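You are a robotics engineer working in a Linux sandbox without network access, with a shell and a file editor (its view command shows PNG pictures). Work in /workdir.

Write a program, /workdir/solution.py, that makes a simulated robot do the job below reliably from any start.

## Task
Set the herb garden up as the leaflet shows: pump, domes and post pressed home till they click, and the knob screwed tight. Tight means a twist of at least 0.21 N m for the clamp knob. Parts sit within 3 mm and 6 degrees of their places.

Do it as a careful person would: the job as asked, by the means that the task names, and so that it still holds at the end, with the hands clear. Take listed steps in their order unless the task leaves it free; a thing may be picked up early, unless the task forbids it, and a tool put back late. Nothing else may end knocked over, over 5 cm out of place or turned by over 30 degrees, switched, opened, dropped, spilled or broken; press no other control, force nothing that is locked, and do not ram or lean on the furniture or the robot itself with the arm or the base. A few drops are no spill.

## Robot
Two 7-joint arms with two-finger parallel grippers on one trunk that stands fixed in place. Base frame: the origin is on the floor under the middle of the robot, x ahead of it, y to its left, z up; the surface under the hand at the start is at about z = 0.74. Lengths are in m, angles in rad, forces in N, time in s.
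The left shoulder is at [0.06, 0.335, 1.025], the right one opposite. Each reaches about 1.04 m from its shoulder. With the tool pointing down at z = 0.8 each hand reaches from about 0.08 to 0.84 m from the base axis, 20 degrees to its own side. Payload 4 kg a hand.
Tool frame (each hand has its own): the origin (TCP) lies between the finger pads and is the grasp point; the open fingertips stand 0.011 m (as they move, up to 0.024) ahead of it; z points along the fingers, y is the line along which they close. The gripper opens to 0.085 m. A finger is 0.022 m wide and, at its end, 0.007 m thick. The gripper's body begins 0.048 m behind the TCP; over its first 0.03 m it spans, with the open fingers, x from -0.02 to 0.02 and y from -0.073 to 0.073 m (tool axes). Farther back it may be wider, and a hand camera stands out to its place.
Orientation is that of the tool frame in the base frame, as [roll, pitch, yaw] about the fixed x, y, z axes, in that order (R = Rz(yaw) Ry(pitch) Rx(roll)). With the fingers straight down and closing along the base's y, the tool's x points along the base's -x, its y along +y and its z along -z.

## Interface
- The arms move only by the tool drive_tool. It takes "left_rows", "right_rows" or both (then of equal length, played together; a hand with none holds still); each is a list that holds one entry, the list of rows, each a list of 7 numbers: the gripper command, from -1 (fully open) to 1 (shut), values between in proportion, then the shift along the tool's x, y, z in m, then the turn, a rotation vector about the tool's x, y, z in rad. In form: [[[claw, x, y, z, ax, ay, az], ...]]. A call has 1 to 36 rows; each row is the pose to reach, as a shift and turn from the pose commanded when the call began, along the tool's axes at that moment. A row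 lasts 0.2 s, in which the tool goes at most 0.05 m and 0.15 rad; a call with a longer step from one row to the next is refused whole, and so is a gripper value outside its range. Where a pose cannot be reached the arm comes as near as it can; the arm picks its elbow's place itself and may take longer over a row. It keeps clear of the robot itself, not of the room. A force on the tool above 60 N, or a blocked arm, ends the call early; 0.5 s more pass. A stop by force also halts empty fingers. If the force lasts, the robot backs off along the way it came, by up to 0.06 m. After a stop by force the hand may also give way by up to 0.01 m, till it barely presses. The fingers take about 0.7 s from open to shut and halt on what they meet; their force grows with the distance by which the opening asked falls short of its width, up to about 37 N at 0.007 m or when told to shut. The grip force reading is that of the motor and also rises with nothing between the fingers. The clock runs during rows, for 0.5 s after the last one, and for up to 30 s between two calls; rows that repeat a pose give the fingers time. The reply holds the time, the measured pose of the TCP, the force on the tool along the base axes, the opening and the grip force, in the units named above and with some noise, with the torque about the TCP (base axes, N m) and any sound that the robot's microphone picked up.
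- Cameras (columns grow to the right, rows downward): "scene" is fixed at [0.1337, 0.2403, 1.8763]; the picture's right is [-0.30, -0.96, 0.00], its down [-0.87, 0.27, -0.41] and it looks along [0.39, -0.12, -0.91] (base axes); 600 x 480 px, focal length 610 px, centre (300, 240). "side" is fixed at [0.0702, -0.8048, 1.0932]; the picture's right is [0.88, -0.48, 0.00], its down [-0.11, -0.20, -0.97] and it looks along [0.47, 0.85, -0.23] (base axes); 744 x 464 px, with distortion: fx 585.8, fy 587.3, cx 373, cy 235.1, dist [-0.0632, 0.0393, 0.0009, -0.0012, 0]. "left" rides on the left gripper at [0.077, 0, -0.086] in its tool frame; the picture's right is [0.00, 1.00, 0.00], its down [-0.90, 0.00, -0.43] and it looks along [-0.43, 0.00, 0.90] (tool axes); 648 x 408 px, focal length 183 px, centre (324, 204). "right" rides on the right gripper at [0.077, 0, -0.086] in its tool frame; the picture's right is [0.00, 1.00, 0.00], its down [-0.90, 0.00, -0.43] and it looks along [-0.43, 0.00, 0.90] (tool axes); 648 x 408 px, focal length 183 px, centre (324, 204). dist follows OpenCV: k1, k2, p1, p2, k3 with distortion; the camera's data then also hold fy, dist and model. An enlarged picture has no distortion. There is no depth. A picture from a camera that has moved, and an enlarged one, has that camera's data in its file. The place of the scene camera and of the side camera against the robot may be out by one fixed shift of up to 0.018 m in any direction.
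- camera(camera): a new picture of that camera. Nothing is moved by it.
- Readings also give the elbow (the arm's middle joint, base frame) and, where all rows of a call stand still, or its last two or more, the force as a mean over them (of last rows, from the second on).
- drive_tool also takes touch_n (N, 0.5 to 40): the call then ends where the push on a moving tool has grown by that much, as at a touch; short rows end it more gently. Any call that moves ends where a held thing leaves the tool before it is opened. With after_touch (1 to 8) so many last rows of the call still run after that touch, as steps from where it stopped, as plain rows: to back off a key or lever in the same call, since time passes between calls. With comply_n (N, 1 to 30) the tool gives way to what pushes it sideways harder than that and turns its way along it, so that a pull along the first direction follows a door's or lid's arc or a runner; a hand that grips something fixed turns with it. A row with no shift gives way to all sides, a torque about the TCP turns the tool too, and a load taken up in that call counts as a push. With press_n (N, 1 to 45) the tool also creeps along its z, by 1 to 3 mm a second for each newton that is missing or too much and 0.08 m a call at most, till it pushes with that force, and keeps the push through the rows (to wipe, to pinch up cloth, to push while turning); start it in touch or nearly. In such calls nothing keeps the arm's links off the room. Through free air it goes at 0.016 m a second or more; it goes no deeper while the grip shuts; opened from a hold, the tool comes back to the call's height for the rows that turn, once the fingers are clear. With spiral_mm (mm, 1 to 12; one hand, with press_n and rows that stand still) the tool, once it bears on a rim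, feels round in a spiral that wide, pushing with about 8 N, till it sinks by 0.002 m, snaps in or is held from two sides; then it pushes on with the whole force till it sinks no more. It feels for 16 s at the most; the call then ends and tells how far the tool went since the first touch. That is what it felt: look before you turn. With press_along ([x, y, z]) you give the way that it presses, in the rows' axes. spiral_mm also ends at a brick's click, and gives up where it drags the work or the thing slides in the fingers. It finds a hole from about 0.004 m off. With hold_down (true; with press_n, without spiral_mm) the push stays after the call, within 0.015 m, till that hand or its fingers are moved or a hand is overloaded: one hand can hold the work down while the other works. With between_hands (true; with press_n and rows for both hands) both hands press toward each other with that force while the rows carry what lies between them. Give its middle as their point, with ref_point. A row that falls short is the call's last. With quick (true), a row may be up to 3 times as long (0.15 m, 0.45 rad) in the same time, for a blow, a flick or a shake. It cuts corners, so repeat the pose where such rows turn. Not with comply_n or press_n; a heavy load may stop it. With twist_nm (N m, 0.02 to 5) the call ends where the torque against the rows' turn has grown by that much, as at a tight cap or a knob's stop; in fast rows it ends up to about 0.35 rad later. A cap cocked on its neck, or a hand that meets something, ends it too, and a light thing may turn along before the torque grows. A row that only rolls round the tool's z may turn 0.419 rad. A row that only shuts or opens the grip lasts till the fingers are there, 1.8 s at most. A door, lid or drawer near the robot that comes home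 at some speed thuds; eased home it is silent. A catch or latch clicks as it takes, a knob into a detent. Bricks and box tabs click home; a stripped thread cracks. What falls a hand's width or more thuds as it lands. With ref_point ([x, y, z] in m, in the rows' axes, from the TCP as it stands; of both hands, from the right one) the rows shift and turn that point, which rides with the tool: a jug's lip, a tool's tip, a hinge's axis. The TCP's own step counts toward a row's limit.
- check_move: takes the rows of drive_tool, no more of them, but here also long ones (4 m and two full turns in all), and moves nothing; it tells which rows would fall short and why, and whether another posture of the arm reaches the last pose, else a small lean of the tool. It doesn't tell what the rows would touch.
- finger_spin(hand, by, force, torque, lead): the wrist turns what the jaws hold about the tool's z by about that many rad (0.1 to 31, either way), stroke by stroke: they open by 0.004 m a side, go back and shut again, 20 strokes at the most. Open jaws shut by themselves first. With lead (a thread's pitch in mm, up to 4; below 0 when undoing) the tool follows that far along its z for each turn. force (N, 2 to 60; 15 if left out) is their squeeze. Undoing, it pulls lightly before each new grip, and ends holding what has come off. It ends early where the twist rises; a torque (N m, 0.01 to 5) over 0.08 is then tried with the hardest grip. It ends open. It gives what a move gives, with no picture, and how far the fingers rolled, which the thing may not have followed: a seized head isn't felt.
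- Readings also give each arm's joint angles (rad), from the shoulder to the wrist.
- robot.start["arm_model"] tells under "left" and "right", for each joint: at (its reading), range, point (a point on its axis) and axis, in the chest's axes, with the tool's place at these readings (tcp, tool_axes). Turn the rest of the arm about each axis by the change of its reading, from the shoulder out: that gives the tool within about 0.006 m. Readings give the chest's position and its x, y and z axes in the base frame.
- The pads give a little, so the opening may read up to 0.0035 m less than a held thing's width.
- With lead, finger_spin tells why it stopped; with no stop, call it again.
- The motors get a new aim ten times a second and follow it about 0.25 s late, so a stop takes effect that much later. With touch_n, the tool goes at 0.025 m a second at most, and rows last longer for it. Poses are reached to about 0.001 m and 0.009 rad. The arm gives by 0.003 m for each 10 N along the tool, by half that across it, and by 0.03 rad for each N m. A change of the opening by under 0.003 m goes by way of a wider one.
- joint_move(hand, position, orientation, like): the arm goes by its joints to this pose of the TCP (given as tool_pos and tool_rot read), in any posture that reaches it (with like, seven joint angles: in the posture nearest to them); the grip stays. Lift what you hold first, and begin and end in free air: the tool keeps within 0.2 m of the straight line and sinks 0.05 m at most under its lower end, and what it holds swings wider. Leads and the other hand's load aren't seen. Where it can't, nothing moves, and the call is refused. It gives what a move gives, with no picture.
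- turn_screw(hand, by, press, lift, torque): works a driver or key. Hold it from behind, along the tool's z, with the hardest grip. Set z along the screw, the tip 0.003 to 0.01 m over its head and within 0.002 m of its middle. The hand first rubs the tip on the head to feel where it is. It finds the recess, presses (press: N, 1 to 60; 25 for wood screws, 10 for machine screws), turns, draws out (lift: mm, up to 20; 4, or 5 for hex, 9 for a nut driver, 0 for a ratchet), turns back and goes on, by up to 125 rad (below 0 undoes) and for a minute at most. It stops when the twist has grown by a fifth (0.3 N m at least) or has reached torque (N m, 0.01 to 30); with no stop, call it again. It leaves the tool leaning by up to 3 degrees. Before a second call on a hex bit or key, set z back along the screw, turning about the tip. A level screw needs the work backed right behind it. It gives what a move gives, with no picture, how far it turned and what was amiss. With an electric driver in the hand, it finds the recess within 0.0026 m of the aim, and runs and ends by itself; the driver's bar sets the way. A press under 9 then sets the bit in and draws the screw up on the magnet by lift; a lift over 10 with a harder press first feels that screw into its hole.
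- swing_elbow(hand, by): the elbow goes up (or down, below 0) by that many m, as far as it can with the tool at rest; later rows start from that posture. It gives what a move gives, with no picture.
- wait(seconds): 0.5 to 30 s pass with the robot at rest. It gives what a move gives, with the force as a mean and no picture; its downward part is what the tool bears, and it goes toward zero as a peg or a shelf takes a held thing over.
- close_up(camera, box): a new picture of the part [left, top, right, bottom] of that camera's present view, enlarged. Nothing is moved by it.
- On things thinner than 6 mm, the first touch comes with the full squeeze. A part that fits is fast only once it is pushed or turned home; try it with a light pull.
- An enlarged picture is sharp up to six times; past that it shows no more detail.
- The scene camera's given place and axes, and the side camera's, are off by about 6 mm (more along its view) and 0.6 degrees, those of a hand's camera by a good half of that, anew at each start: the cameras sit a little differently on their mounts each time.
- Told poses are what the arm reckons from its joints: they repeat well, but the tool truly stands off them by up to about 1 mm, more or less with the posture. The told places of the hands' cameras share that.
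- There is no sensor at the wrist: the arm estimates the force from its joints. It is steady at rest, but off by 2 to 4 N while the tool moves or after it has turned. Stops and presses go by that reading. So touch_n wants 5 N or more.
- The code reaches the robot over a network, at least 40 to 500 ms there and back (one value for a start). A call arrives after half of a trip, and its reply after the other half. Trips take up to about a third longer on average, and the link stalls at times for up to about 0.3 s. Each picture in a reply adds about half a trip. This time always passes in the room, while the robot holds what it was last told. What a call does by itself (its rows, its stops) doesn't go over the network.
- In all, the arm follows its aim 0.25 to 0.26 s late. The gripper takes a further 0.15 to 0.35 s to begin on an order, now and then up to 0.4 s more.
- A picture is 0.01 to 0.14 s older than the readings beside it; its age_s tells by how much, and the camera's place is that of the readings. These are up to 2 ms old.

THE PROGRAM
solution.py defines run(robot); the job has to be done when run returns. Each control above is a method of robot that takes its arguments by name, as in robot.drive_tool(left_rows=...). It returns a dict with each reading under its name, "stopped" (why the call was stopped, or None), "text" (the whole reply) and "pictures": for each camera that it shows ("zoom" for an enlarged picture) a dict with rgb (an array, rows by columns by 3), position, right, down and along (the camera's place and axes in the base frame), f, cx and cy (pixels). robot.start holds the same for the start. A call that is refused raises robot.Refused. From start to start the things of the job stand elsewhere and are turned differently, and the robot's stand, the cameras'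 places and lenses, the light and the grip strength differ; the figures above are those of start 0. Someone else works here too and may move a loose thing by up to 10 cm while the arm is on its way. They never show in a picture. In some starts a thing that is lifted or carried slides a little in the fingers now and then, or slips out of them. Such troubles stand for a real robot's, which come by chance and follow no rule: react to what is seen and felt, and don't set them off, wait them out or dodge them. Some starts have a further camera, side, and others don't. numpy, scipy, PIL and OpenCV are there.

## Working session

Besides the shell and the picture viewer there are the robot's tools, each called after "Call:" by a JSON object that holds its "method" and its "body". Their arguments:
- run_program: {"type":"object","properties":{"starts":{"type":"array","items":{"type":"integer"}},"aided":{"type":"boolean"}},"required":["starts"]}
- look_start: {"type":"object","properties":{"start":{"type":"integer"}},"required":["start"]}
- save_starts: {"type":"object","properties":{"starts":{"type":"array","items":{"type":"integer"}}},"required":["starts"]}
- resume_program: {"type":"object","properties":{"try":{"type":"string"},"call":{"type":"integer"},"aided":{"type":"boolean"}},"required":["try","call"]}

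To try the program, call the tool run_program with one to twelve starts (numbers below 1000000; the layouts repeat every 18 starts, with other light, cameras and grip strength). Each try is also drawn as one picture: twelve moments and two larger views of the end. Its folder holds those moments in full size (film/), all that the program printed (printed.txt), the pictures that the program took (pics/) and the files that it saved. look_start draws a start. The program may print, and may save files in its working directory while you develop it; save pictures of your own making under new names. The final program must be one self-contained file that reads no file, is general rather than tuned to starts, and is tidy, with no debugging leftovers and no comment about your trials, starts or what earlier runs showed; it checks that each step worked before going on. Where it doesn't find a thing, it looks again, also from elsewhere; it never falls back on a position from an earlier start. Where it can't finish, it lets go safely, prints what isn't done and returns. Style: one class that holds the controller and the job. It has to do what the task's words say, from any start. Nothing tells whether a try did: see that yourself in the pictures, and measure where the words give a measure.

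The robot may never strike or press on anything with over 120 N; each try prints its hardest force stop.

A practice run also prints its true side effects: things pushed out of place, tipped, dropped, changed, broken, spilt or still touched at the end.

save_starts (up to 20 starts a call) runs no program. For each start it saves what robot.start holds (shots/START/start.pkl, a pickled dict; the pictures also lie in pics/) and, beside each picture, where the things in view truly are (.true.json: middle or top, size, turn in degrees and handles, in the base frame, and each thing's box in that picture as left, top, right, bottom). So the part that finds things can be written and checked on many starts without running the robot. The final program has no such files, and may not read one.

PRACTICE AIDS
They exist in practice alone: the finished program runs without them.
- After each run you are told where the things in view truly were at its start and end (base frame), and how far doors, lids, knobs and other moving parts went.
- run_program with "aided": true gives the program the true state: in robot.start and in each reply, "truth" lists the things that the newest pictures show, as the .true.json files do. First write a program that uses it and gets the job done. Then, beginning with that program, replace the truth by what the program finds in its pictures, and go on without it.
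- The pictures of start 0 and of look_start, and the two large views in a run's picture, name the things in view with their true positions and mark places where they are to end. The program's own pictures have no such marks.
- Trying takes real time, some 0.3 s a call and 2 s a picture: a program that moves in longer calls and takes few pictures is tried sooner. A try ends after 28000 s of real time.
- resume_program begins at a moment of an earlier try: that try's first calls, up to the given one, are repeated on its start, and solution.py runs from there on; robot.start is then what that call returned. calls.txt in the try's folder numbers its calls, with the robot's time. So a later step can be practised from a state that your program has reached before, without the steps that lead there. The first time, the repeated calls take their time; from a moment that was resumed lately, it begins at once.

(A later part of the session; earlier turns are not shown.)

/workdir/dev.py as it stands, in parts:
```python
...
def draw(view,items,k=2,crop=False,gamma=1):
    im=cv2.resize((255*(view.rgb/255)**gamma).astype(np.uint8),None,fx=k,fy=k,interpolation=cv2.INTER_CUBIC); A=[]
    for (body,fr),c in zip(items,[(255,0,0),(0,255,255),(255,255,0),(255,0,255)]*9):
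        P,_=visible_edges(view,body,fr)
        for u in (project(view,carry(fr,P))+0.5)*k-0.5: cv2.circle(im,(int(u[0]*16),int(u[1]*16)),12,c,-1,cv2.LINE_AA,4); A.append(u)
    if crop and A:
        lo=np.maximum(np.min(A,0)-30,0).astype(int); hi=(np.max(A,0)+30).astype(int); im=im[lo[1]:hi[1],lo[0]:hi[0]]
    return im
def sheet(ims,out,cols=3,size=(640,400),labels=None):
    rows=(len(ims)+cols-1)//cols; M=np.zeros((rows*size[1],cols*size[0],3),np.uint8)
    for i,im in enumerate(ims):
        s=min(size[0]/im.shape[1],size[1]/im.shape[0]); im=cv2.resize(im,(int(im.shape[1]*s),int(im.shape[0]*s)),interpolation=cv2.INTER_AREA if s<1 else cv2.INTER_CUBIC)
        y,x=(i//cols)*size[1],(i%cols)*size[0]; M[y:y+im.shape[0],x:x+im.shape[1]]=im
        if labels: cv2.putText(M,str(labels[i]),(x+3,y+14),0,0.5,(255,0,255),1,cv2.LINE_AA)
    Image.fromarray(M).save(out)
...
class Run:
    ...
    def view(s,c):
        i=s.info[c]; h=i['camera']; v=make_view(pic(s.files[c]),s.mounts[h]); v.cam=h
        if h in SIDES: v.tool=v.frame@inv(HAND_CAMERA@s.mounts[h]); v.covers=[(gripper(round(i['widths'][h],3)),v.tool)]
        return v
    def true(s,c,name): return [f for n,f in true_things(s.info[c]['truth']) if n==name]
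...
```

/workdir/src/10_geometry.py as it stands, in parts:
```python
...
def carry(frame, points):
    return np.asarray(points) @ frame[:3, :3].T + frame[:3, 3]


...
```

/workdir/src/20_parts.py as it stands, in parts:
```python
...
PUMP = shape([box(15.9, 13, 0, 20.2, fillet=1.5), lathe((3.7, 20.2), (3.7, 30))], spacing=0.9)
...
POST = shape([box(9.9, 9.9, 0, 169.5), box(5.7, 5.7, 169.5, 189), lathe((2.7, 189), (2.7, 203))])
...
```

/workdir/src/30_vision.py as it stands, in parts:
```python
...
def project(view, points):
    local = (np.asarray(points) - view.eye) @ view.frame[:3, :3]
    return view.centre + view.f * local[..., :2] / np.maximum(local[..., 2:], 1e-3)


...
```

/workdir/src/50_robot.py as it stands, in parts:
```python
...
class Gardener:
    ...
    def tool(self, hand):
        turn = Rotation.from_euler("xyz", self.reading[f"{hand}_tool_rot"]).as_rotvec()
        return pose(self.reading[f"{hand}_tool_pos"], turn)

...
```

View /workdir/runs/020_start16/film.png

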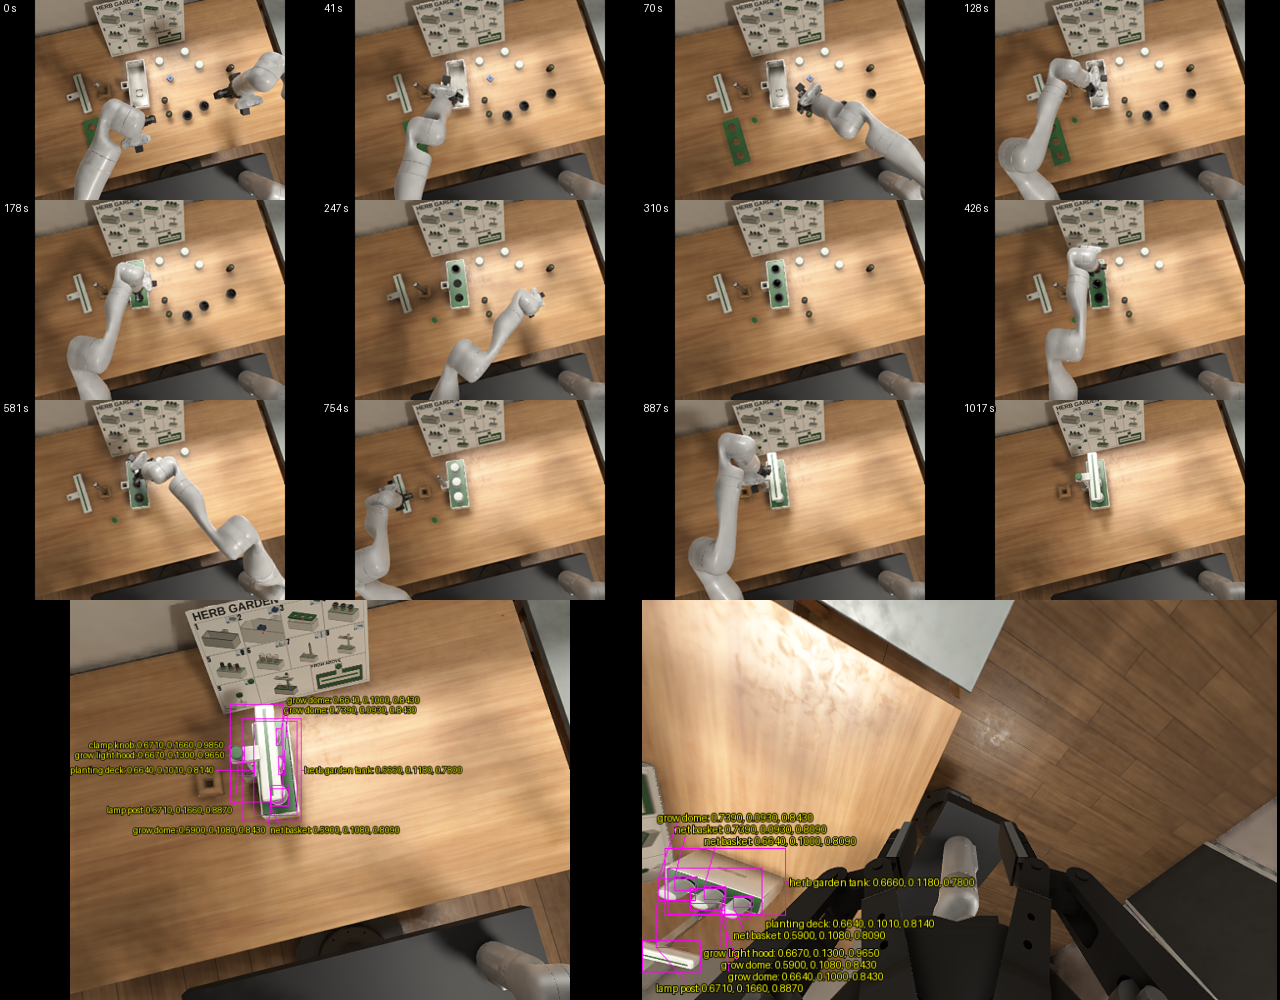

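```bash
cd /workdir; cat dev.py; cat tools/show.py; python - <<'E'
import numpy as np
a=np.load('v/leaf0.npy'); print(a.shape,a.dtype)
E
grep -n "fit pump" runs/020_*/log.txt | head -20
```

```text
import os; os.environ["OPENBLAS_NUM_THREADS"]="1"; os.environ["OMP_NUM_THREADS"]="1"
import glob,json,os,sys
from PIL import Image
for _f in sorted(glob.glob('/workdir/src/*.py')): exec(compile(open(_f).read(),_f,'exec'))
np.set_printoptions(precision=4,suppress=True,linewidth=170)
CAMF=np.eye(4); CAMF[:3,3]=[0.0768,0,-0.0865]; CAMF[:3,:3]=Rotation.from_matrix(np.array([[0,1,0],[-0.90283,0,-0.43],[-0.43,0,0.90283]]).T).as_matrix()
def pic(f):
    p=json.load(open(f[:-4]+'.json')); p['rgb']=np.array(Image.open(f).convert('RGB')); return p
def draw(view,items,k=2,crop=False,gamma=1):
    im=cv2.resize((255*(view.rgb/255)**gamma).astype(np.uint8),None,fx=k,fy=k,interpolation=cv2.INTER_CUBIC); A=[]
    for (body,fr),c in zip(items,[(255,0,0),(0,255,255),(255,255,0),(255,0,255)]*9):
        P,_=visible_edges(view,body,fr)
        for u in (project(view,carry(fr,P))+0.5)*k-0.5: cv2.circle(im,(int(u[0]*16),int(u[1]*16)),12,c,-1,cv2.LINE_AA,4); A.append(u)
    if crop and A:
        lo=np.maximum(np.min(A,0)-30,0).astype(int); hi=(np.max(A,0)+30).astype(int); im=im[lo[1]:hi[1],lo[0]:hi[0]]
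    return im
def sheet(ims,out,cols=3,size=(640,400),labels=None):
    rows=(len(ims)+cols-1)//cols; M=np.zeros((rows*size[1],cols*size[0],3),np.uint8)
    for i,im in enumerate(ims):
        s=min(size[0]/im.shape[1],size[1]/im.shape[0]); im=cv2.resize(im,(int(im.shape[1]*s),int(im.shape[0]*s)),interpolation=cv2.INTER_AREA if s<1 else cv2.INTER_CUBIC)
        y,x=(i//cols)*size[1],(i%cols)*size[0]; M[y:y+im.shape[0],x:x+im.shape[1]]=im
        if labels: cv2.putText(M,str(labels[i]),(x+3,y+14),0,0.5,(255,0,255),1,cv2.LINE_AA)
    Image.fromarray(M).save(out)
def backp(view,uv,fr=np.eye(4),axis=2,val=0):
    "pixel -> point (mm) on plane axis=val (mm) of frame fr"
    e=carry(inv(fr),view.eye); d=fr[:3,:3].T@view.frame[:3,:3]@np.r_[(np.array(uv)-view.centre)/view.f,1]
    return ((e+d*(val*MM-e[axis])/d[axis])/MM).round(2)
def rect(view,fr,a0,a1,b0,b1,val,axis=2,ppm=8,grid=5,stretch=True):
    "rectified picture of a plane of frame fr with mm ticks"
    a=np.arange(a0,a1,1/ppm); b=np.arange(b1,b0,-1/ppm); A,B=np.meshgrid(a,b); L=[A,B]; L.insert(axis,np.full_like(A,val))
    im=sample(view.rgb,project(view,carry(fr,np.stack(L,-1)*MM)))
    if stretch: lo,hi=np.percentile(im,[1,99]); im=np.clip((im-lo)/(hi-lo),0,1)**stretch*255
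    im=np.ascontiguousarray(im.astype(np.uint8))
    for x in range(int(np.ceil(a0/grid))*grid,int(a1),grid):
        u=int(round((x-a0)*ppm)); cv2.putText(im,str(x),(u-8,im.shape[0]-4),0,0.35,(255,0,255),1,cv2.LINE_AA)
        for y in range(int(np.ceil(b0/grid))*grid,int(b1),grid):
            v=int(round((b1-y)*ppm)); cv2.drawMarker(im,(u,v),(255,0,0),0,3); cv2.putText(im,str(y),(0,v+4),0,0.35,(255,0,255),1)
    return im
def peaks(view,fr,p0,p1,thr=0.02,w=2):
    "edge positions (mm) along a line in frame fr"
    p0=np.array(p0,float);p1=np.array(p1,float); n=int(norm(p1-p0)*10); ax=np.argmax(abs(p1-p0))
    P=p0+(p1-p0)*np.linspace(0,1,n+1)[:,None]; uv=project(view,carry(fr,P*MM)); d=uv[-1]-uv[0]; ppm=norm(d)/n; d/=norm(d)
    c=np.mean([sample(view.rgb,(uv+k*d[::-1]*(1,-1))[None]) for k in range(-w,w+1)],0)[0]; s=max(0.7/ppm,1)
    lv=ndimage.gaussian_filter1d(c,4*s,axis=0); g=ndimage.gaussian_filter1d(c,s,axis=0,order=1)*2.5*np.hypot(s,1.1/ppm)
    m=norm(tones_of(lv+.01*g)-tones_of(lv),axis=-1)*100
    return ' '.join('%.1f(%.2f)'%(P[i,ax],m[i]) for i in range(2,n-1) if m[i]>thr and m[i]==m[max(0,i-4):i+5].max())
def mosaic(files):
    P=[pic(f) for f in files]; p=dict(P[0]); p['rgb']=np.vstack([np.hstack([P[0]['rgb'],P[1]['rgb']]),np.hstack([P[2]['rgb'],P[3]['rgb']])]); return p
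OFFS={'tank':.018,'hood':.030}
def true_things(T):
    out=[]
    for t in T:
        n=t['name'].split()[-1]; f=upright([*t['centre'][:2],t['foot_top_z'][0]],np.radians(t['yaw']))@pose((0,-OFFS.get(n,0),0)); out.append((n,f))
    return out
def scene_of(s):
    if s<=10: return mosaic(sorted(glob.glob(f'runs/010_start{s}/pics/*zoom.png'))[4:]), json.load(open(f'runs/010_start{s}/truth.json'))
    P=[pic(f) for f in sorted(glob.glob(f'runs/011_start{s}/pics/*zoom.png'))[2:6]]; p=dict(P[0]); im=np.zeros((952,1190,3),np.uint8)
    for q in P:
        x,y=int(round(p['cx']-q['cx'])),int(round(p['cy']-q['cy'])); im[y:y+480,x:x+600]=q['rgb']
    p['rgb']=im; return p, json.load(open(f'runs/011_start{s}/truth.json'))
def pics_of(run):
    calls=[int(l.split()[0]) for l in open(f'{run}/calls.txt') if l.split() and l.split()[-1] in('camera','close_up')]
    files=sorted([f for f in glob.glob(f'{run}/pics/*.png') if not os.path.basename(f).startswith('000_')],key=lambda f:int(os.path.basename(f).split('_')[0]))
    assert len(calls)==len(files),(len(calls),len(files))
    return dict(zip(calls,files))
import pickle
class Run:
    def __init__(s,name): s.d='runs/'+name; s.files=pics_of(s.d); s.info=pickle.load(open(s.d+'/dev.pkl','rb')); s.mounts=s.info[max(s.info)]['mounts']
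    def view(s,c):
        i=s.info[c]; h=i['camera']; v=make_view(pic(s.files[c]),s.mounts[h]); v.cam=h
        if h in SIDES: v.tool=v.frame@inv(HAND_CAMERA@s.mounts[h]); v.covers=[(gripper(round(i['widths'][h],3)),v.tool)]
        return v
    def true(s,c,name): return [f for n,f in true_things(s.info[c]['truth']) if n==name]
def _bodies(R,c,skip=()):
    I=R.info[c]; B={**{k:K.body for k,K in KINDS.items()},'block':BLOCK,'leaflet':LEAFLET}; B['tank']=joined([(B[n],s) for n,s in I['built']])
    return [(B[n],f) for n,f in I['things'] if n not in skip]
def _scene(R,c):
    P=[pic(R.files[c+k]) for k in range(5)]; p={**P[0],'rgb':np.vstack([np.hstack([P[1]['rgb'],P[3]['rgb']]),np.hstack([P[2]['rgb'],P[4]['rgb']])]),**{k:2*P[0][k] for k in('f','cx','cy')}}
    return make_view(p,R.mounts['scene'])
Run.bodies=_bodies; Run.scene=_scene; Run.scenes=lambda R:[c for c in sorted(R.info) if R.info[c]['camera']=='scene'][::5]
"usage: show.py run cols call..."
import sys; sys.path.insert(0,'/workdir')
from dev import *
run=glob.glob(f'runs/{sys.argv[1]}*')[0] if not os.path.isdir('runs/'+sys.argv[1]) else 'runs/'+sys.argv[1]
P=pics_of(run); cs=[int(a) for a in sys.argv[3:]]; cols=int(sys.argv[2])
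sheet([pic(P[c])['rgb'] for c in cs],'v/s.png',cols,(648,408) if cols<3 else (500,315),cs)
(231, 323, 3) uint8
runs/020_start10/log.txt:62:   fit pump pic 42 0.82 (-0.1 -0.8 0.5|-0.5 0.1 -0.0)  ERR(0.1 0.2 -0.5 y-0.3 tilt0)
runs/020_start10/log.txt:63:   fit pump pic 42 0.83 (-0.3 -1.0 1.2|-0.5 0.6 -0.0)  ERR(0.3 0.2 0.1 y-0.3 tilt0)
runs/020_start11/log.txt:78:   fit pump pic 54 0.83 (0.0 -0.4 0.7|-0.1 0.3 -0.1)  ERR(-1.7 0.1 0.5 y-0.3 tilt1)
runs/020_start11/log.txt:79:   fit pump pic 54 0.86 (0.1 -0.7 1.5|0.0 -0.2 -0.2)  ERR(-1.4 0.1 1.2 y-0.4 tilt1)
runs/020_start12/log.txt:61:   fit pump pic 42 0.88 (-0.1 -0.9 0.3|-0.1 -0.0 -0.0)  ERR(-0.3 -0.2 0.9 y-0.0 tilt0)
runs/020_start12/log.txt:62:   fit pump pic 42 0.88 (-0.0 -1.0 0.6|0.0 -0.1 -0.0)  ERR(-0.2 -0.2 1.2 y-0.1 tilt0)
runs/020_start13/log.txt:58:   fit pump pic 42 0.85 (0.0 0.5 0.2|0.8 0.1 0.2)  ERR(0.0 0.5 0.5 y-0.4 tilt0)
runs/020_start13/log.txt:59:   fit pump pic 42 0.86 (-0.0 0.4 0.5|1.0 0.2 0.3)  ERR(0.2 0.5 0.7 y-0.3 tilt0)
runs/020_start14/log.txt:60:   fit pump pic 41 0.82 (-1.7 -0.1 -0.2|-0.3 1.5 -0.3)  ERR(0.8 0.2 -0.1 y-0.1 tilt0)
runs/020_start14/log.txt:61:   fit pump pic 41 0.84 (-2.2 0.0 -0.8|-0.2 2.3 -0.2)  ERR(0.5 0.3 -0.7 y0.0 tilt0)
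runs/020_start14/log.txt:80:   fit pump pic 56 0.87 (-0.1 0.2 -0.2|-1.2 0.0 0.0)  ERR(0.4 0.1 0.4 y0.1 tilt0)
runs/020_start14/log.txt:81:   fit pump pic 56 0.86 (-0.1 0.1 -0.2|-1.7 -0.0 0.1)  ERR(0.5 0.1 0.4 y0.2 tilt0)
runs/020_start15/log.txt:58:   fit pump pic 41 0.87 (-0.0 -0.4 -0.1|0.1 -0.1 -0.2)  ERR(-0.2 -0.1 0.3 y-0.4 tilt0)
runs/020_start15/log.txt:59:   fit pump pic 41 0.87 (0.0 -0.3 -0.2|0.0 -0.2 -0.3)  ERR(-0.2 -0.2 0.3 y-0.5 tilt0)
runs/020_start16/log.txt:64:   fit pump pic 43 0.84 (-0.0 -1.8 0.1|0.1 -0.1 -0.2)  ERR(0.3 0.4 0.6 y0.7 tilt0)
runs/020_start16/log.txt:65:   fit pump pic 43 0.86 (0.0 -1.8 0.0|-0.0 -0.3 -0.2)  ERR(0.3 0.5 0.6 y0.7 tilt0)
runs/020_start17/log.txt:60:   fit pump pic 42 0.86 (-0.1 0.1 0.2|0.2 0.1 0.0)  ERR(-0.1 0.0 -0.1 y0.2 tilt0)
runs/020_start17/log.txt:61:   fit pump pic 42 0.86 (-0.1 0.0 0.4|0.2 0.1 0.0)  ERR(0.1 0.0 0.1 y0.2 tilt0)
```

```bash
cd /workdir; cat > /tmp/pf.py <<'E'
import sys; sys.path.insert(0,'/workdir')
from dev import *
import re
ims=[];lab=[]
for d in sorted(glob.glob('runs/020_*'))+sorted(glob.glob('runs/017_*')):
    n=os.path.basename(d); R=Run(n)
    cs=sorted({int(m) for m in re.findall(r'fit pump pic (\d+)',open(d+'/log.txt').read())})
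    for c in cs[:1]:
        v=R.view(c); F=R.true(c,'pump')
        if not F: continue
        f=F[0]; e=carry(inv(f),v.eye)
        uv=project(v,carry(f,PUMP.corners)); lo=np.maximum(uv.min(0)-20,0).astype(int); hi=(uv.max(0)+20).astype(int)
        ims.append(v.rgb[lo[1]:hi[1],lo[0]:hi[0]].astype(np.uint8)); lab.append('%s eye %.0f %.0f'%(n[4:],e[0]*1e3,e[1]*1e3))
sheet(ims,'v/s.png',4,(320,260),lab)
E
python /tmp/pf.py; ls runs/001* runs/002* 2>/dev/null | head -30; ls pics | head
```

```text
runs/002_start0:
calls.txt
film
film.png
pics
printed.txt
solution.py
```

View /workdir/v/s.png

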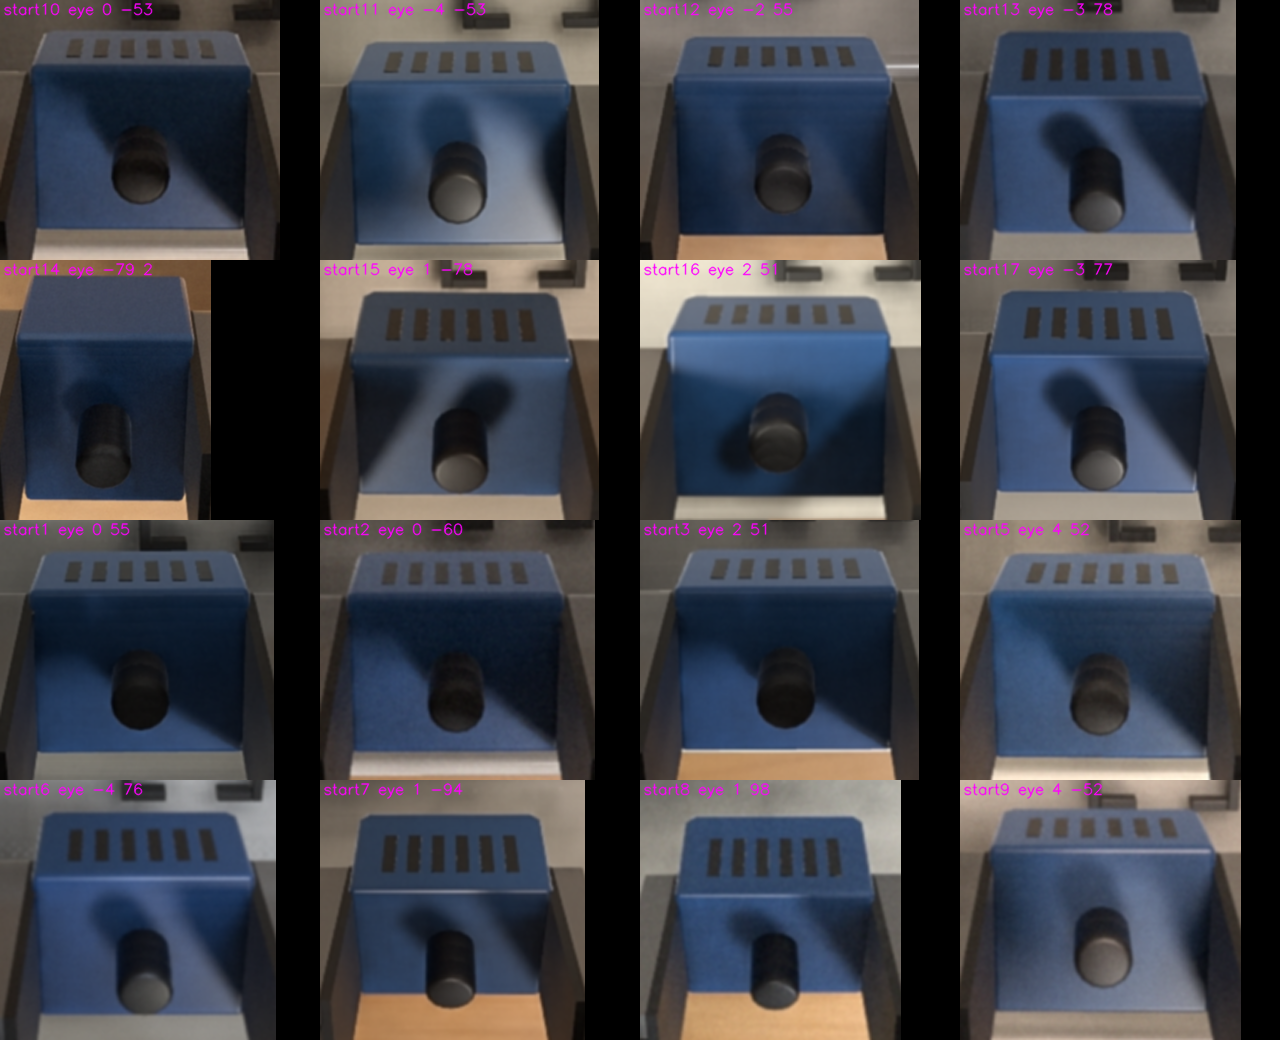

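```bash
cd /workdir; cat tools/lg.sh; sh tools/lg.sh 020_start12 278 300 210; echo ...; grep -n "PUSH post\|fit post\|fit tank\|settle tank\|PLAN post" runs/020_start12/log.txt | tail -32 | cut -c1-200
```

```text
#!/bin/sh
# lg.sh run from to
awk -v a=$2 -v b=$3 '{if (match($0,/^      #[0-9]+/)) n=substr($0,8,RLENGTH-7)+0} n>=a && n<=b' /workdir/runs/$1/log.txt | sed -e 's/ q \[[^]]*\]//; s/^ *//; s/, /,/g; s/stopped in row/stop/; s/ ([a-z]* hand)//; s/ drive//' | cut -c1-${4:-170}
#278 t780.9 l 5 30 [0.6039,0.0844,0.8202] F [2.6,-0.3,-3.4] w 0.0358
#279 t783.2 l 1  [0.6014,0.0835,0.8198] F [0.2,-0.7,-0.3] w 0.0547
#280 t784.6 l 2  [0.6015,0.0834,0.8202] F [0.2,-0.4,-0.3] w 0.0547
#281 t786.8 l 6  [0.6015,0.0836,0.8961] F [0.0,-2.4,-1.8] w 0.0547
settle tank pic 282 0.85 col 1.00 1.00 (-0.4 1.0 0.0|0.0 0.0 -0.1)  ERR(-0.3 0.0 -0.0 y-0.0 tilt0)
PLAN post [846.4 298.4 746.0|y24.9 l0.0] left grip [  0.   0. 158.] head 25>7 tilt 37>37 to [607.1 84.2 785.0|y7.0 l0.0] cost 0.9 0.1s #282
#283 t791.5 l 13  [0.8377,0.2949,0.9922] F [-1.4,-2.1,-2.2] w 0.0381
settle packed post pic 284 0.75 col 1.00 1.00 (-0.5 -0.2 0.0|0.0 0.0 0.4) 
#285 t793.4 l 1  [0.8363,0.2934,0.982] F [-1.8,-2.0,-2.0] w 0.0381
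#286 t796.9 l 12 12 [0.8366,0.2945,0.9227] F [0.7,1.0,0.8] w 0.0381
#287 t798.5 l 3 12 [0.8375,0.2938,0.917] F [-0.6,-0.7,0.1] w 0.0381
#288 t800.1 l 1  [0.8376,0.2937,0.9179] F [-0.1,-0.7,0.5] w 0.0198
#289 t801.6 l 2  [0.8375,0.2937,0.9179] F [0.0,-0.7,0.5] w 0.0198
TAKE True w 19.8
#290 t803.9 l 6  [0.8373,0.2935,0.9919] F [-1.5,-1.7,-1.3] w 0.0198
#291 t807.8 l 14  [0.6411,0.0835,1.0488] F [0.9,-1.8,0.6] w 0.0198
fit post pic 292 0.81 (3.0 -0.3 -0.4|-0.1 -1.2 -0.1)  ERR(1.5 -0.1 0.3 y0.0 tilt1)
fit post pic 292 0.52 (29.2 3.4 -0.3|1.1 -10.4 -0.1)  ERR(11.2 2.7 -1.3 y0.2 tilt1)
settle tank pic 292 0.78 col 1.00 0.63 (-0.1 0.0 -0.0|0.0 0.0 0.0)  ERR(-0.3 -0.0 -0.0 y0.0 tilt0)
#293 t810.3 l 3  [0.5969,0.0832,1.0504] F [-0.3,-1.2,-1.1] w 0.0198
#294 t814.9 l 18 8 [0.5974,0.083,0.9971] F [-0.1,-0.4,0.8] w 0.0198
#295 t817.7 l 31 7 [0.5976,0.0822,0.9919] F [0.1,0.5,-0.6] w 0.0198 stop 9: TOUCH
#296 t819.2 l 3  [0.5967,0.0842,0.9951] F [0.7,0.4,-3.4] w 0.0198
#297 t821.8 l 30 10 [0.5974,0.0836,0.9919] F [-0.2,-0.9,0.8] w 0.0198 stop 8: TOUCH
#298 t823.4 l 3  [0.5969,0.0819,0.9947] F [0.1,-1.1,0.5] w 0.0198
#299 t826.1 l 30 10 [0.5973,0.0818,0.9919] F [-1.0,1.2,0.3] w 0.0198 stop 8: TOUCH
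#300 t827.7 l 3  [0.5977,0.0846,0.9953] F [-2.0,1.6,-1.3] w 0.0198
...
439:  PUSH post False click False off (-1.5 2.6 33.9|0.0 0.1 0.1) #323 t877
442:   fit post pic 326 0.67 (0.0 1.0 0.3|0.4 0.2 0.1)  ERR(7.0 1.7 -0.9 y-0.3 tilt6)
443:   fit post pic 326 0.81 (-13.5 0.9 -1.6|0.4 4.7 0.3)  ERR(1.5 1.1 -3.1 y-0.1 tilt6)
444:   settle tank pic 326 0.78 col 1.00 0.67 (0.5 0.1 0.0|0.0 0.0 0.0)  ERR(-0.5 0.4 -0.0 y0.0 tilt0)
476:  PUSH post False click False off (-2.8 2.2 30.9|-0.1 0.1 -0.1) #357 t950
479:   fit post pic 360 0.69 (2.4 -1.9 0.9|-0.7 -0.4 -0.2)  ERR(9.0 0.8 -3.7 y-0.2 tilt8)
480:   fit post pic 360 0.71 (1.8 -1.6 0.4|-0.6 -0.2 -0.2)  ERR(8.7 0.9 -4.2 y-0.2 tilt8)
481:   settle tank pic 360 0.74 col 1.00 0.60 (-0.0 0.1 0.0|0.0 0.0 0.0)  ERR(-0.6 0.4 -0.0 y0.0 tilt0)
496:  PUSH post False click False off (-5.6 0.4 -48.8|0.1 0.6 -0.0) #374 t993
499:   fit post pic 377 0.54 (2.7 0.6 -0.8|0.3 -1.4 0.2)  ERR(16.5 2.4 -6.0 y0.4 tilt16)
500:   fit post pic 377 0.47 (47.3 -1.4 2.5|-0.3 -15.6 -0.2)  ERR(36.1 4.1 -6.4 y-0.0 tilt16)
501:   settle tank pic 377 0.68 col 1.00 0.63 (-0.1 0.0 0.0|0.0 0.0 -0.0)  ERR(-0.6 0.3 -0.0 y0.0 tilt0)
508:  PUSH post False click False off (-2.5 -0.0 -51.1|0.0 0.4 -0.1) #383 t1021
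512:   fit post pic 386 0.55 (-0.9 -0.1 0.4|-0.1 0.5 -0.1)  ERR(16.4 8.2 -7.1 y0.1 tilt18)
513:   fit post pic 386 0.41 (39.8 -0.1 4.0|-0.0 -11.8 0.2)  ERR(33.7 16.1 -5.5 y0.5 tilt18)
519:  PLAN post [846.1 298.0 746.0|y25.3 l0.0] left grip [  0.   0. 158.] head 25>7 tilt 37>37 to [606.8 84.4 785.0|y7.0 l0.0] cost 0.9 0.1s #391
535:   settle tank pic 407 0.79 col 1.00 1.00 (-0.4 0.1 0.0|0.0 0.0 -0.2)  ERR(-0.7 -0.1 -0.0 y-0.2 tilt0)
545:  PLAN post [765.8 259.7 783.7|y25.2 l90.0] NONE
546:  PLAN post [765.8 259.7 783.7|y25.2 l90.0] left grip [  0.   0. 158.] head 25>-0 tilt 24>25 to [368.5 10.0 749.9|y-0.0 l90.0] cost 14.6 0.1s #413
557:   fit post pic 423 0.63 (2.7 -0.2 -0.2|-0.1 -0.9 0.6)  ERR(0.1 0.8 -1.4 y0.0 tilt92)
558:   fit post pic 423 0.67 (20.0 -3.5 0.0|-1.2 -2.9 0.5)  ERR(0.2 -0.5 -15.1 y1.1 tilt92)
564:  PLAN post [368.5 10.0 749.9|y-0.0 l90.0] right grip [  0.   0. 105.] head 0>97 tilt -25>65 to [606.7 84.2 785.0|y96.8 l0.0] cost 8.5 0.2s #428
577:   fit post pic 439 0.66 (2.8 0.3 0.8|0.1 -0.9 0.3)  ERR(-0.9 1.9 0.9 y0.4 tilt0)
578:   fit post pic 439 0.67 (3.2 0.2 -0.1|0.1 -0.3 0.5)  ERR(-1.0 3.2 -0.1 y0.5 tilt0)
579:   settle tank pic 439 0.85 col 1.00 0.07 (-0.5 0.8 0.0|0.0 0.0 -0.6)  ERR(-1.5 -0.5 -0.0 y-0.8 tilt0)
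589:  PUSH post True click True off (0.2 -1.2 0.1|-0.2 -0.1 -0.2) #448 t1232
607:   settle tank pic 462 0.78 col 1.00 0.10 (-1.1 2.2 -0.0|0.0 0.0 0.7)  ERR(-2.5 -1.0 -0.0 y-0.1 tilt0)
608:   fit post pic 462 0.43 (-0.0 0.9 -0.0|0.0 0.0 -0.0)  ERR(-4.0 -0.9 -0.5 y-0.1 tilt0)
645:   settle tank pic 496 0.77 col 1.00 0.03 (0.8 -2.8 0.0|0.0 0.0 0.1)  ERR(0.2 0.1 -0.0 y0.0 tilt0)
646:   fit post pic 496 0.46 (0.9 -1.8 -0.0|0.0 0.0 -0.0)  ERR(1.3 1.3 -0.5 y0.0 tilt0)
676:   settle tank pic 521 0.87 col 1.00 0.13 (0.4 -0.6 -0.0|0.0 0.0 0.1)  ERR(0.8 0.5 -0.0 y0.2 tilt0)
677:   fit post pic 521 0.75 (0.3 0.2 0.0|0.0 0.0 0.0)  ERR(-0.0 0.8 -0.5 y0.2 tilt0)
```

```bash
cd /workdir; for d in runs/016_* runs/017_* runs/018_* runs/020_*; do awk -v d=${d#runs/} '/PLAN post/{p=$0; sub(/.*grip/,"",p); sub(/ to .*/,"",p); n=0; on=1} on&&/fit post/{n++; if(n==1){f=$0}} on&&/ 30 10 /{k++} on&&/PUSH post/{print d, p, f, "pecks", k+0, $3; exit}' $d/log.txt; done | sed 's/  */ /g' | cut -c1-200; cat src/30_vision.py
```

```text
016_start0 [ 0. 0. 158.] head -1>-21 tilt 12>12 fit post pic 261 0.79 (-0.4 1.2 -0.8|0.4 -0.1 0.2) ERR(-0.9 0.8 -1.1 y0.6 tilt1) pecks 0 True
017_start1 [ 0. 0. 158.] head 1>-14 tilt 25>25 fit post pic 264 0.70 (-4.3 0.4 -1.2|0.1 0.6 -0.0) ERR(-0.7 0.7 -1.2 y-0.5 tilt1) pecks 0 True
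017_start2 [ 0. 0. 158.] head 32>-3 tilt 37>37 fit post pic 250 0.80 (-1.2 0.2 0.4|0.1 0.6 -0.0) ERR(0.2 1.1 -0.2 y0.4 tilt0) pecks 0 True
017_start3 [ 0. 0. 158.] head 3>-10 tilt 25>25 fit post pic 300 0.73 (-1.3 2.1 -1.3|0.7 -0.1 0.1) ERR(-0.6 0.2 -1.0 y-0.2 tilt1) pecks 0 True
017_start7 [ 0. 0. 158.] head -0>-0 tilt 25>25 fit post pic 253 0.78 (-1.6 2.3 -0.9|0.8 0.2 0.1) ERR(-0.5 0.4 -0.4 y-0.4 tilt1) pecks 0 True
017_start9 [ 0. 0. 158.] head 8>12 tilt 25>25 fit post pic 283 0.71 (-1.2 0.2 -0.6|0.1 0.0 0.1) ERR(-1.1 -0.1 0.5 y-0.2 tilt0) pecks 0 True
018_start10 [ 0. 0. 158.] head 19>1 tilt 37>37 fit post pic 415 0.83 (-0.2 -2.0 -0.4|-0.7 -0.1 0.1) ERR(0.5 -1.1 -2.8 y0.1 tilt1) pecks 0 True
020_start10 [ 0. 0. 158.] head 22>1 tilt 37>37 fit post pic 249 0.83 (1.8 0.4 -0.2|0.2 -0.8 0.0) ERR(1.2 -0.2 -1.8 y-0.4 tilt0) pecks 0 True
020_start11 [ 0. 0. 158.] head 2>14 tilt 25>25 fit post pic 250 0.75 (1.4 0.2 0.1|0.0 -0.2 -0.1) ERR(-2.0 0.1 -0.7 y-1.1 tilt0) pecks 0 True
020_start12 [ 0. 0. 158.] head 25>7 tilt 37>37 fit post pic 292 0.81 (3.0 -0.3 -0.4|-0.1 -1.2 -0.1) ERR(1.5 -0.1 0.3 y0.0 tilt1) pecks 3 False
020_start13 [ 0. 0. 158.] head 8>1 tilt 12>12 fit post pic 265 0.70 (-0.4 0.6 -0.6|0.2 -0.4 0.3) ERR(-0.4 0.6 1.3 y-0.2 tilt0) pecks 0 True
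020_start14 [ 0. 0. 158.] head 25>-1 tilt 37>37 fit post pic 259 0.80 (-5.1 -0.4 -1.0|-0.1 1.4 0.1) ERR(-1.8 -0.2 -0.9 y0.5 tilt0) pecks 0 True
020_start15 [ 0. 0. 158.] head -9>-21 tilt 25>25 fit post pic 244 0.66 (1.1 1.1 0.2|0.5 -0.2 0.0) ERR(-1.4 0.6 -0.3 y-0.3 tilt0) pecks 0 True
020_start16 [ 0. 0. 158.] head -9>-6 tilt 12>12 fit post pic 297 0.75 (-0.5 0.4 -0.7|0.2 0.1 0.4) ERR(-0.3 -0.3 0.2 y-0.2 tilt0) pecks 0 True
020_start17 [ 0. 0. 158.] head 11>1 tilt 12>12 fit post pic 241 0.78 (-1.7 1.3 -1.0|0.5 0.2 0.1) ERR(-0.3 0.5 -0.5 y-0.3 tilt1) pecks 0 True


# ---------------------------------------------------------------- pictures

def make_view(picture, mount=np.eye(4)):
    """A picture with its camera's pose (x right, y down, z along), corrected by the mount."""
    frame = np.eye(4)
    axes = np.array([picture["right"], picture["down"], picture["along"]]).T
    frame[:3, :3] = Rotation.from_matrix(axes).as_matrix()
    frame[:3, 3] = picture["position"]
    frame = frame @ mount
    rgb = cv2.GaussianBlur(np.asarray(picture["rgb"], np.float32), (0, 0), 0.8)
    tones = tones_of(rgb)
    tones[..., 0] -= np.percentile(tones[::4, ::4, 0], 80)
    return Record(frame=frame, eye=frame[:3, 3], f=picture["f"], rgb=rgb, tones=tones, covers=[],
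                  centre=np.array([picture["cx"], picture["cy"]]) - 0.5)


def covered(views, bodies):
    """The same views with further bodies that hide what is behind them."""
    return [changed(view, covers=view.covers + bodies) for view in views]


def tones_of(rgb):
    """Brightness and two colour differences, on a scale that makes little of shadows."""
    red, green, blue = np.moveaxis(np.log(rgb + 40), -1, 0)
    return np.stack([(red + green + blue) / 3, 2 * (red - green), 2 * (green - blue)], axis=-1)


def project(view, points):
    local = (np.asarray(points) - view.eye) @ view.frame[:3, :3]
    return view.centre + view.f * local[..., :2] / np.maximum(local[..., 2:], 1e-3)


def in_picture(view, pixels, margin=2):
    size = np.array(view.rgb.shape[1::-1])
    return np.all((pixels >= margin) & (pixels <= size - 1 - margin), axis=-1)


def sample(image, pixels):
    pixels = np.clip(pixels, -1e4, 1e4).astype(np.float32)
    return cv2.remap(image, pixels[..., 0], pixels[..., 1], cv2.INTER_LINEAR, borderMode=cv2.BORDER_REPLICATE)


def visible_edges(view, body, frame, most=1500):
    """The points and tangents, in the body's axes, of its edges that the view should show."""
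    to_eye = carry(inv(frame), view.eye) - body.points
    first, second = (np.sum(side * to_eye, axis=1) > 0 for side in body.sides)
    index = np.flatnonzero((first != second) | (body.sharp & first))
    index = index[::len(index) // most + 1]
    index = index[in_picture(view, project(view, carry(frame, body.points[index])))]
    index = index[in_sight(carry(frame, body.points[index]), [(body, frame)] + view.covers, view.eye)]
    return body.points[index], body.tangents[index]


def edge_profiles(view, body, frame, pivot, reach):
    """Edge strength across each visible edge point, and how six small moves of the pivot shift it.

    Offsets count in PROFILE steps to either side, which together span the reach at the body.
    """
    points, tangents = visible_edges(view, body, frame)
    if not len(points):
        return np.zeros((0, 2 * PROFILE + 1)), np.zeros((0, 6))
    world = carry(frame, points)
    pixels = project(view, world)
    along = project(view, carry(frame, points + 1e-4 * tangents)) - pixels
    along /= norm(along, axis=1, keepdims=True) + 1e-12
    across = along[:, ::-1] * (1, -1)
    step = reach / PROFILE * view.f / np.median((world - view.eye) @ view.frame[:3, 2])
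    rates = np.empty((len(points), 6))
    for k, nudge in enumerate(np.eye(6) * 1e-5):
        moved = carry(pivot @ pose(nudge[:3], nudge[3:]) @ inv(pivot), world)
        rates[:, k] = np.sum((project(view, moved) - pixels) * across, axis=1) / (1e-5 * step)
    lines = pixels[:, None] + across[:, None] * (np.arange(-PROFILE, PROFILE + 1) * step)[:, None]
    colours = np.mean([sample(view.rgb, lines + along[:, None] * k) for k in (-3, -1.5, 0, 1.5, 3)], axis=0)
    blur = max(0.7 / step, 0.8)
    level = ndimage.gaussian_filter1d(colours, 4 * blur, axis=1, mode="nearest")
    slope = ndimage.gaussian_filter1d(colours, blur, axis=1, order=1, mode="nearest")
    jump = slope * 2.5 * np.hypot(blur, 1.1 / step)
    return norm(tones_of(level + 0.01 * jump) - tones_of(level), axis=-1) * 100, rates


def ridges(strength):
    """Marks each profile's peaks with a weight that levels off for strong edges."""
    peak = strength >= ndimage.maximum_filter1d(strength, 3, axis=1)
    peak[:, [0, -1]] = False
    return peak * strength ** 2 / (strength ** 2 + FAINT_EDGE ** 2) * (0.75 + 0.25 * np.tanh(2 * strength))


def search_move(strength, rates, spread):
    """The small move, within about the spread, that lays most edge points on edges."""
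    random = np.random.default_rng(0)
    marks, rows = ridges(strength), np.arange(len(rates))
    moves = np.vstack([np.zeros(6), random.uniform(-1, 1, (1500, 6)) * spread])
    for width, scatter in ((3.5, 0.2), (2.2, 0.1), (1.5, 0.04), (1.2, 0.0)):
        kernel = -0.5 * (np.arange(-9, 10)[None] / width) ** 2
        field = np.exp(ndimage.grey_dilation(np.log(marks + 1e-6), structure=kernel))
        offsets = np.clip(np.rint(moves @ rates.T).astype(int) + PROFILE, 0, 2 * PROFILE)
        scores = field[rows, offsets].mean(axis=1) - 0.01 * np.sum((moves / (spread + 1e-9)) ** 2, axis=1)
        best = moves[np.argsort(-scores)[:25]]
        moves = np.vstack([best, np.repeat(best, 24, axis=0) + random.normal(size=(600, 6)) * spread * scatter])
    return best[0]


def nearest_edges(strength, expected, width):
    """For each profile, the place and the weight of the best edge near the expected offset."""
    offsets, rows = np.arange(-PROFILE, PROFILE + 1), np.arange(len(strength))
    merit = ridges(strength) * np.exp(-0.5 * ((offsets - expected[:, None]) / width) ** 2)
    index = np.clip(merit.argmax(axis=1), 1, 2 * PROFILE - 1)
    before, at, after = (strength[rows, index + k] for k in (-1, 0, 1))
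    fraction = np.clip(0.5 * (before - after) / (before - 2 * at + after - 1e-9), -0.5, 0.5)
    return offsets[index] + fraction, merit[rows, index]


def fit(views, body, frame, spread, pivot=None, tolerance=0.5 * MM):
    """Lays the body's edges on those of the views; gives its pose and the share of edges found.

    The spread bounds the search: three shifts and three turns in the pivot's axes.
    """
    spread = np.array(spread, float)
    pivot = frame if pivot is None else pivot
    arms = np.abs(carry(inv(pivot) @ frame, body.corners)).max(axis=0)
    extent = spread[:3].max() + max(spread[3 + k] * np.delete(arms, k).max() for k in range(3))
    scale = 1.0
    while True:
        reach = max(1.2 * extent * scale, 8 * tolerance)
        found = [edge_profiles(view, body, frame, pivot, reach) for view in views]
        strength, rates = (np.vstack(part) for part in zip(*found))
        if len(rates) < 8:
            return frame, 0.0
        move = search_move(strength, rates, spread * scale)
        width = max(tolerance / reach * PROFILE, 1.5)
        for _ in range(5):
            offsets, weights = nearest_edges(strength, rates @ move, width)
            scaled = rates * spread / width
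            move = spread * np.linalg.solve((scaled.T * weights) @ scaled + 4 * np.eye(6),
                                            (scaled.T * weights) @ offsets / width)
        change = pivot @ pose(move[:3], move[3:]) @ inv(pivot)
        frame, pivot = change @ frame, change @ pivot
        if reach <= 8 * tolerance:
            return frame, float(weights.mean())
        scale *= 0.3


def solve_mount(sightings, landmark=np.eye(4)):
    """The error of a camera's mount, the landmark's pose and the bearing error that remains.

    A sighting is (view, body, pose as seen, true pose); a true pose of None stands for the
    landmark, whose pose is known only roughly and is solved for as well.
    """
    def bearings(camera, frame, points):
        points = carry(inv(camera) @ frame, points)
        return points / norm(points, axis=1, keepdims=True)

    def misfits(x):
        mount = pose(x[:3], x[3:6])
        errors = [bearings(view.frame, seen, points)
                  - bearings(view.frame @ mount, landmark @ pose(x[6:9], x[9:]) if true is None else true, points)
                  for (view, _, seen, true), points in zip(sightings, outlines)]
        return np.concatenate([error.ravel() / len(error) ** 0.5 for error in errors] + [0.02 * x])

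    outlines = [visible_edges(view, body, seen, most=200)[0] for view, body, seen, _ in sightings]
    result = least_squares(misfits, np.zeros(12), x_scale=0.01)
    x, error = result.x, norm(result.fun[:-12]) / len(sightings) ** 0.5
    return pose(x[:3], x[3:6]), landmark @ pose(x[6:9], x[9:]), error
```

```bash
cd /workdir; cat > /tmp/hy.py <<'E'
import sys; sys.path.insert(0,'/workdir')
from dev import *
import re
for d in sorted(glob.glob('runs/020_*'))+sorted(glob.glob('runs/017_*')):
    n=os.path.basename(d); R=Run(n); out=[]
    for c in sorted(R.info):
        if any(b[0]=='hood' for b in R.info[c]['built']):
            T={t['name'].split()[-1]:t for t in R.info[c]['truth']}
            if 'hood' in T and 'tank' in T: out.append((c,T['hood']['yaw'],T['tank']['yaw']))
    print(n,out)
print(R.info[c]['truth'][0])
E
python /tmp/hy.py; tail -22 runs/020_start13/log.txt | sed -e 's/ q \[[^]]*\]//' | cut -c1-260
```

```text
020_start10 [(278, -89.0, -89.0), (286, -89.0, -89.0), (293, -89.0, -89.0), (297, -89.0, -89.0)]
020_start11 [(278, -75.0, -75.0), (286, -75.0, -75.0), (293, -75.0, -75.0), (295, -75.0, -75.0)]
020_start12 [(513, 97.0, 97.0), (521, 97.0, 97.0), (528, 97.0, 97.0), (530, 97.0, 97.0)]
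020_start13 [(291, -89.0, -89.0), (299, -89.0, -89.0), (306, -89.0, -89.0), (308, -89.0, -89.0)]
020_start14 [(294, 0.0, -1.0), (302, 0.0, -1.0), (310, 0.0, -1.0), (313, 0.0, -1.0)]
020_start15 [(272, -22.0, -22.0), (280, -22.0, -22.0), (287, -22.0, -22.0), (289, -22.0, -22.0)]
020_start16 [(351, -6.0, -6.0), (359, -6.0, -6.0), (366, -6.0, -6.0), (368, -6.0, -6.0)]
020_start17 [(267, -89.0, -89.0), (275, -89.0, -89.0), (282, -89.0, -89.0), (284, -89.0, -89.0)]
017_start1 [(294, 76.0, 76.0), (302, 76.0, 76.0), (309, 76.0, 76.0), (313, 76.0, 76.0)]
017_start2 [(277, -92.0, -92.0), (285, -92.0, -92.0), (292, -93.0, -92.0), (294, -93.0, -92.0)]
017_start3 [(327, -100.0, -99.0), (335, -100.0, -99.0), (342, -100.0, -99.0), (344, -100.0, -99.0)]
017_start5 []
017_start6 []
017_start7 [(280, -90.0, -90.0), (288, -90.0, -90.0), (295, -90.0, -90.0), (297, -90.0, -90.0)]
017_start8 []
017_start9 [(310, 102.0, 101.0), (318, 102.0, 101.0), (325, 102.0, 101.0), (327, 102.0, 101.0)]
{'name': 'herb garden tank', 'centre': [0.7, 0.235, 0.78], 'size': [0.25, 0.132, 0.08], 'yaw': 101.0, 'tilt': 0, 'foot_top_z': [0.74, 0.82]}
      #300 t674.5 l drive 2  [0.6303, 0.0757, 1.0312] F [0.1, 0.3, 0.5] w 0.0304
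      #301 t675.9 l drive 4 8 [0.6304, 0.076, 1.0202] F [0.0, 0.0, 0.0] w 0.0304
      #302 t679.2 l drive 12 7 [0.631, 0.0764, 1.0101] F [0.3, 1.6, 0.0] w 0.0304 stopped in row 12 (left hand): TOUCH
  PUSH knob True click False off (0.7 -0.6 0.9|-0.2 -0.3 0.1) #302 t679
      #303 t680.6 l drive 1  [0.6301, 0.0762, 1.0102] F [-0.2, -0.4, -1.0] w 0.0403
      #304 t681.6 l drive 2  [0.6301, 0.0762, 1.0101] F [-0.1, -0.4, -0.9] w 0.0403
      #305 t682.8 l drive 3  [0.6298, 0.0763, 1.0507] F [-0.6, 0.7, 0.2] w 0.0403
   fit knob pic 306 0.79 (0.6 -0.2 1.0|0.0 -0.2 0.0)  ERR(0.6 0.7 1.0 tilt0)
      #307 t685.4 l drive 7  [0.6337, 0.0772, 1.0393] F [0.0, 0.3, -0.1] w 0.0483
   settle knob pic 308 0.76 col 1.00 1.00 (0.3 -0.4 0.0|0.0 0.0 -0.0)  ERR(0.3 0.6 -0.0 tilt0)
      #309 t687.6 l drive 7 12 [0.6344, 0.0767, 1.0048] F [0.4, -1.0, 0.4] w 0.0483
      #310 t753.2 l finge 0  [0.6337, 0.0764, 1.0023] F [-2.6, 1.3, -0.5] w 0.0448 fingers rolled: 15.533 strokes: 6
      #311 t760.0 l drive 30 12 [0.6346, 0.0763, 1.0047] F [2.9, -1.8, -0.2] w 0.048
      #312 t824.8 l finge 0  [0.6346, 0.0768, 1.0024] F [-0.6, 0.1, 0.0] w 0.0454 fingers rolled: 15.533 strokes: 6
      #313 t831.4 l drive 30 12 [0.6339, 0.0771, 1.0048] F [4.1, -2.1, 1.1] w 0.0483
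      #314 t874.4 l finge 0  [0.6342, 0.0766, 1.0046] F [3.8, -2.7, 0.5] w 0.0448 fingers rolled: 6.789 strokes: 5 stopped: the twist at the wrist rose to the torque asked for
      #315 t875.7 l drive 1  [0.6342, 0.0767, 1.0046] F [3.8, -2.8, 0.3] w 0.0486
      #316 t876.7 l drive 2  [0.6342, 0.0767, 1.0046] F [3.8, -2.8, 0.5] w 0.0486
      #317 t877.9 l drive 3  [0.6344, 0.0765, 1.0344] F [4.2, -1.8, -0.5] w 0.0486
      #318 t884.1 l drive 28  [0.1989, 0.5995, 1.1013] F [3.9, -1.5, 0.3] w 0.0486
Done: all parts are home and the knob is tight.
END left [] tight True cpu 81
```

```bash
cd /workdir; cat > /tmp/pp.py <<'E'
import sys; sys.path.insert(0,'/workdir')
from dev import *
ims=[];lab=[]
for n,c in [('020_start12',292),('020_start12',326),('020_start12',360),('020_start14',259),('020_start11',250),('020_start13',265)]:
    R=Run(n); v=R.view(c); f=v.tool@R.info[c]['hold']
    ims.append(draw(v,[(POST,f)],k=2,gamma=0.7)); lab.append(n+' %d'%c)
sheet(ims,'v/s.png',2,(700,440),lab)
E
python /tmp/pp.py
```

```text
(no output)
```

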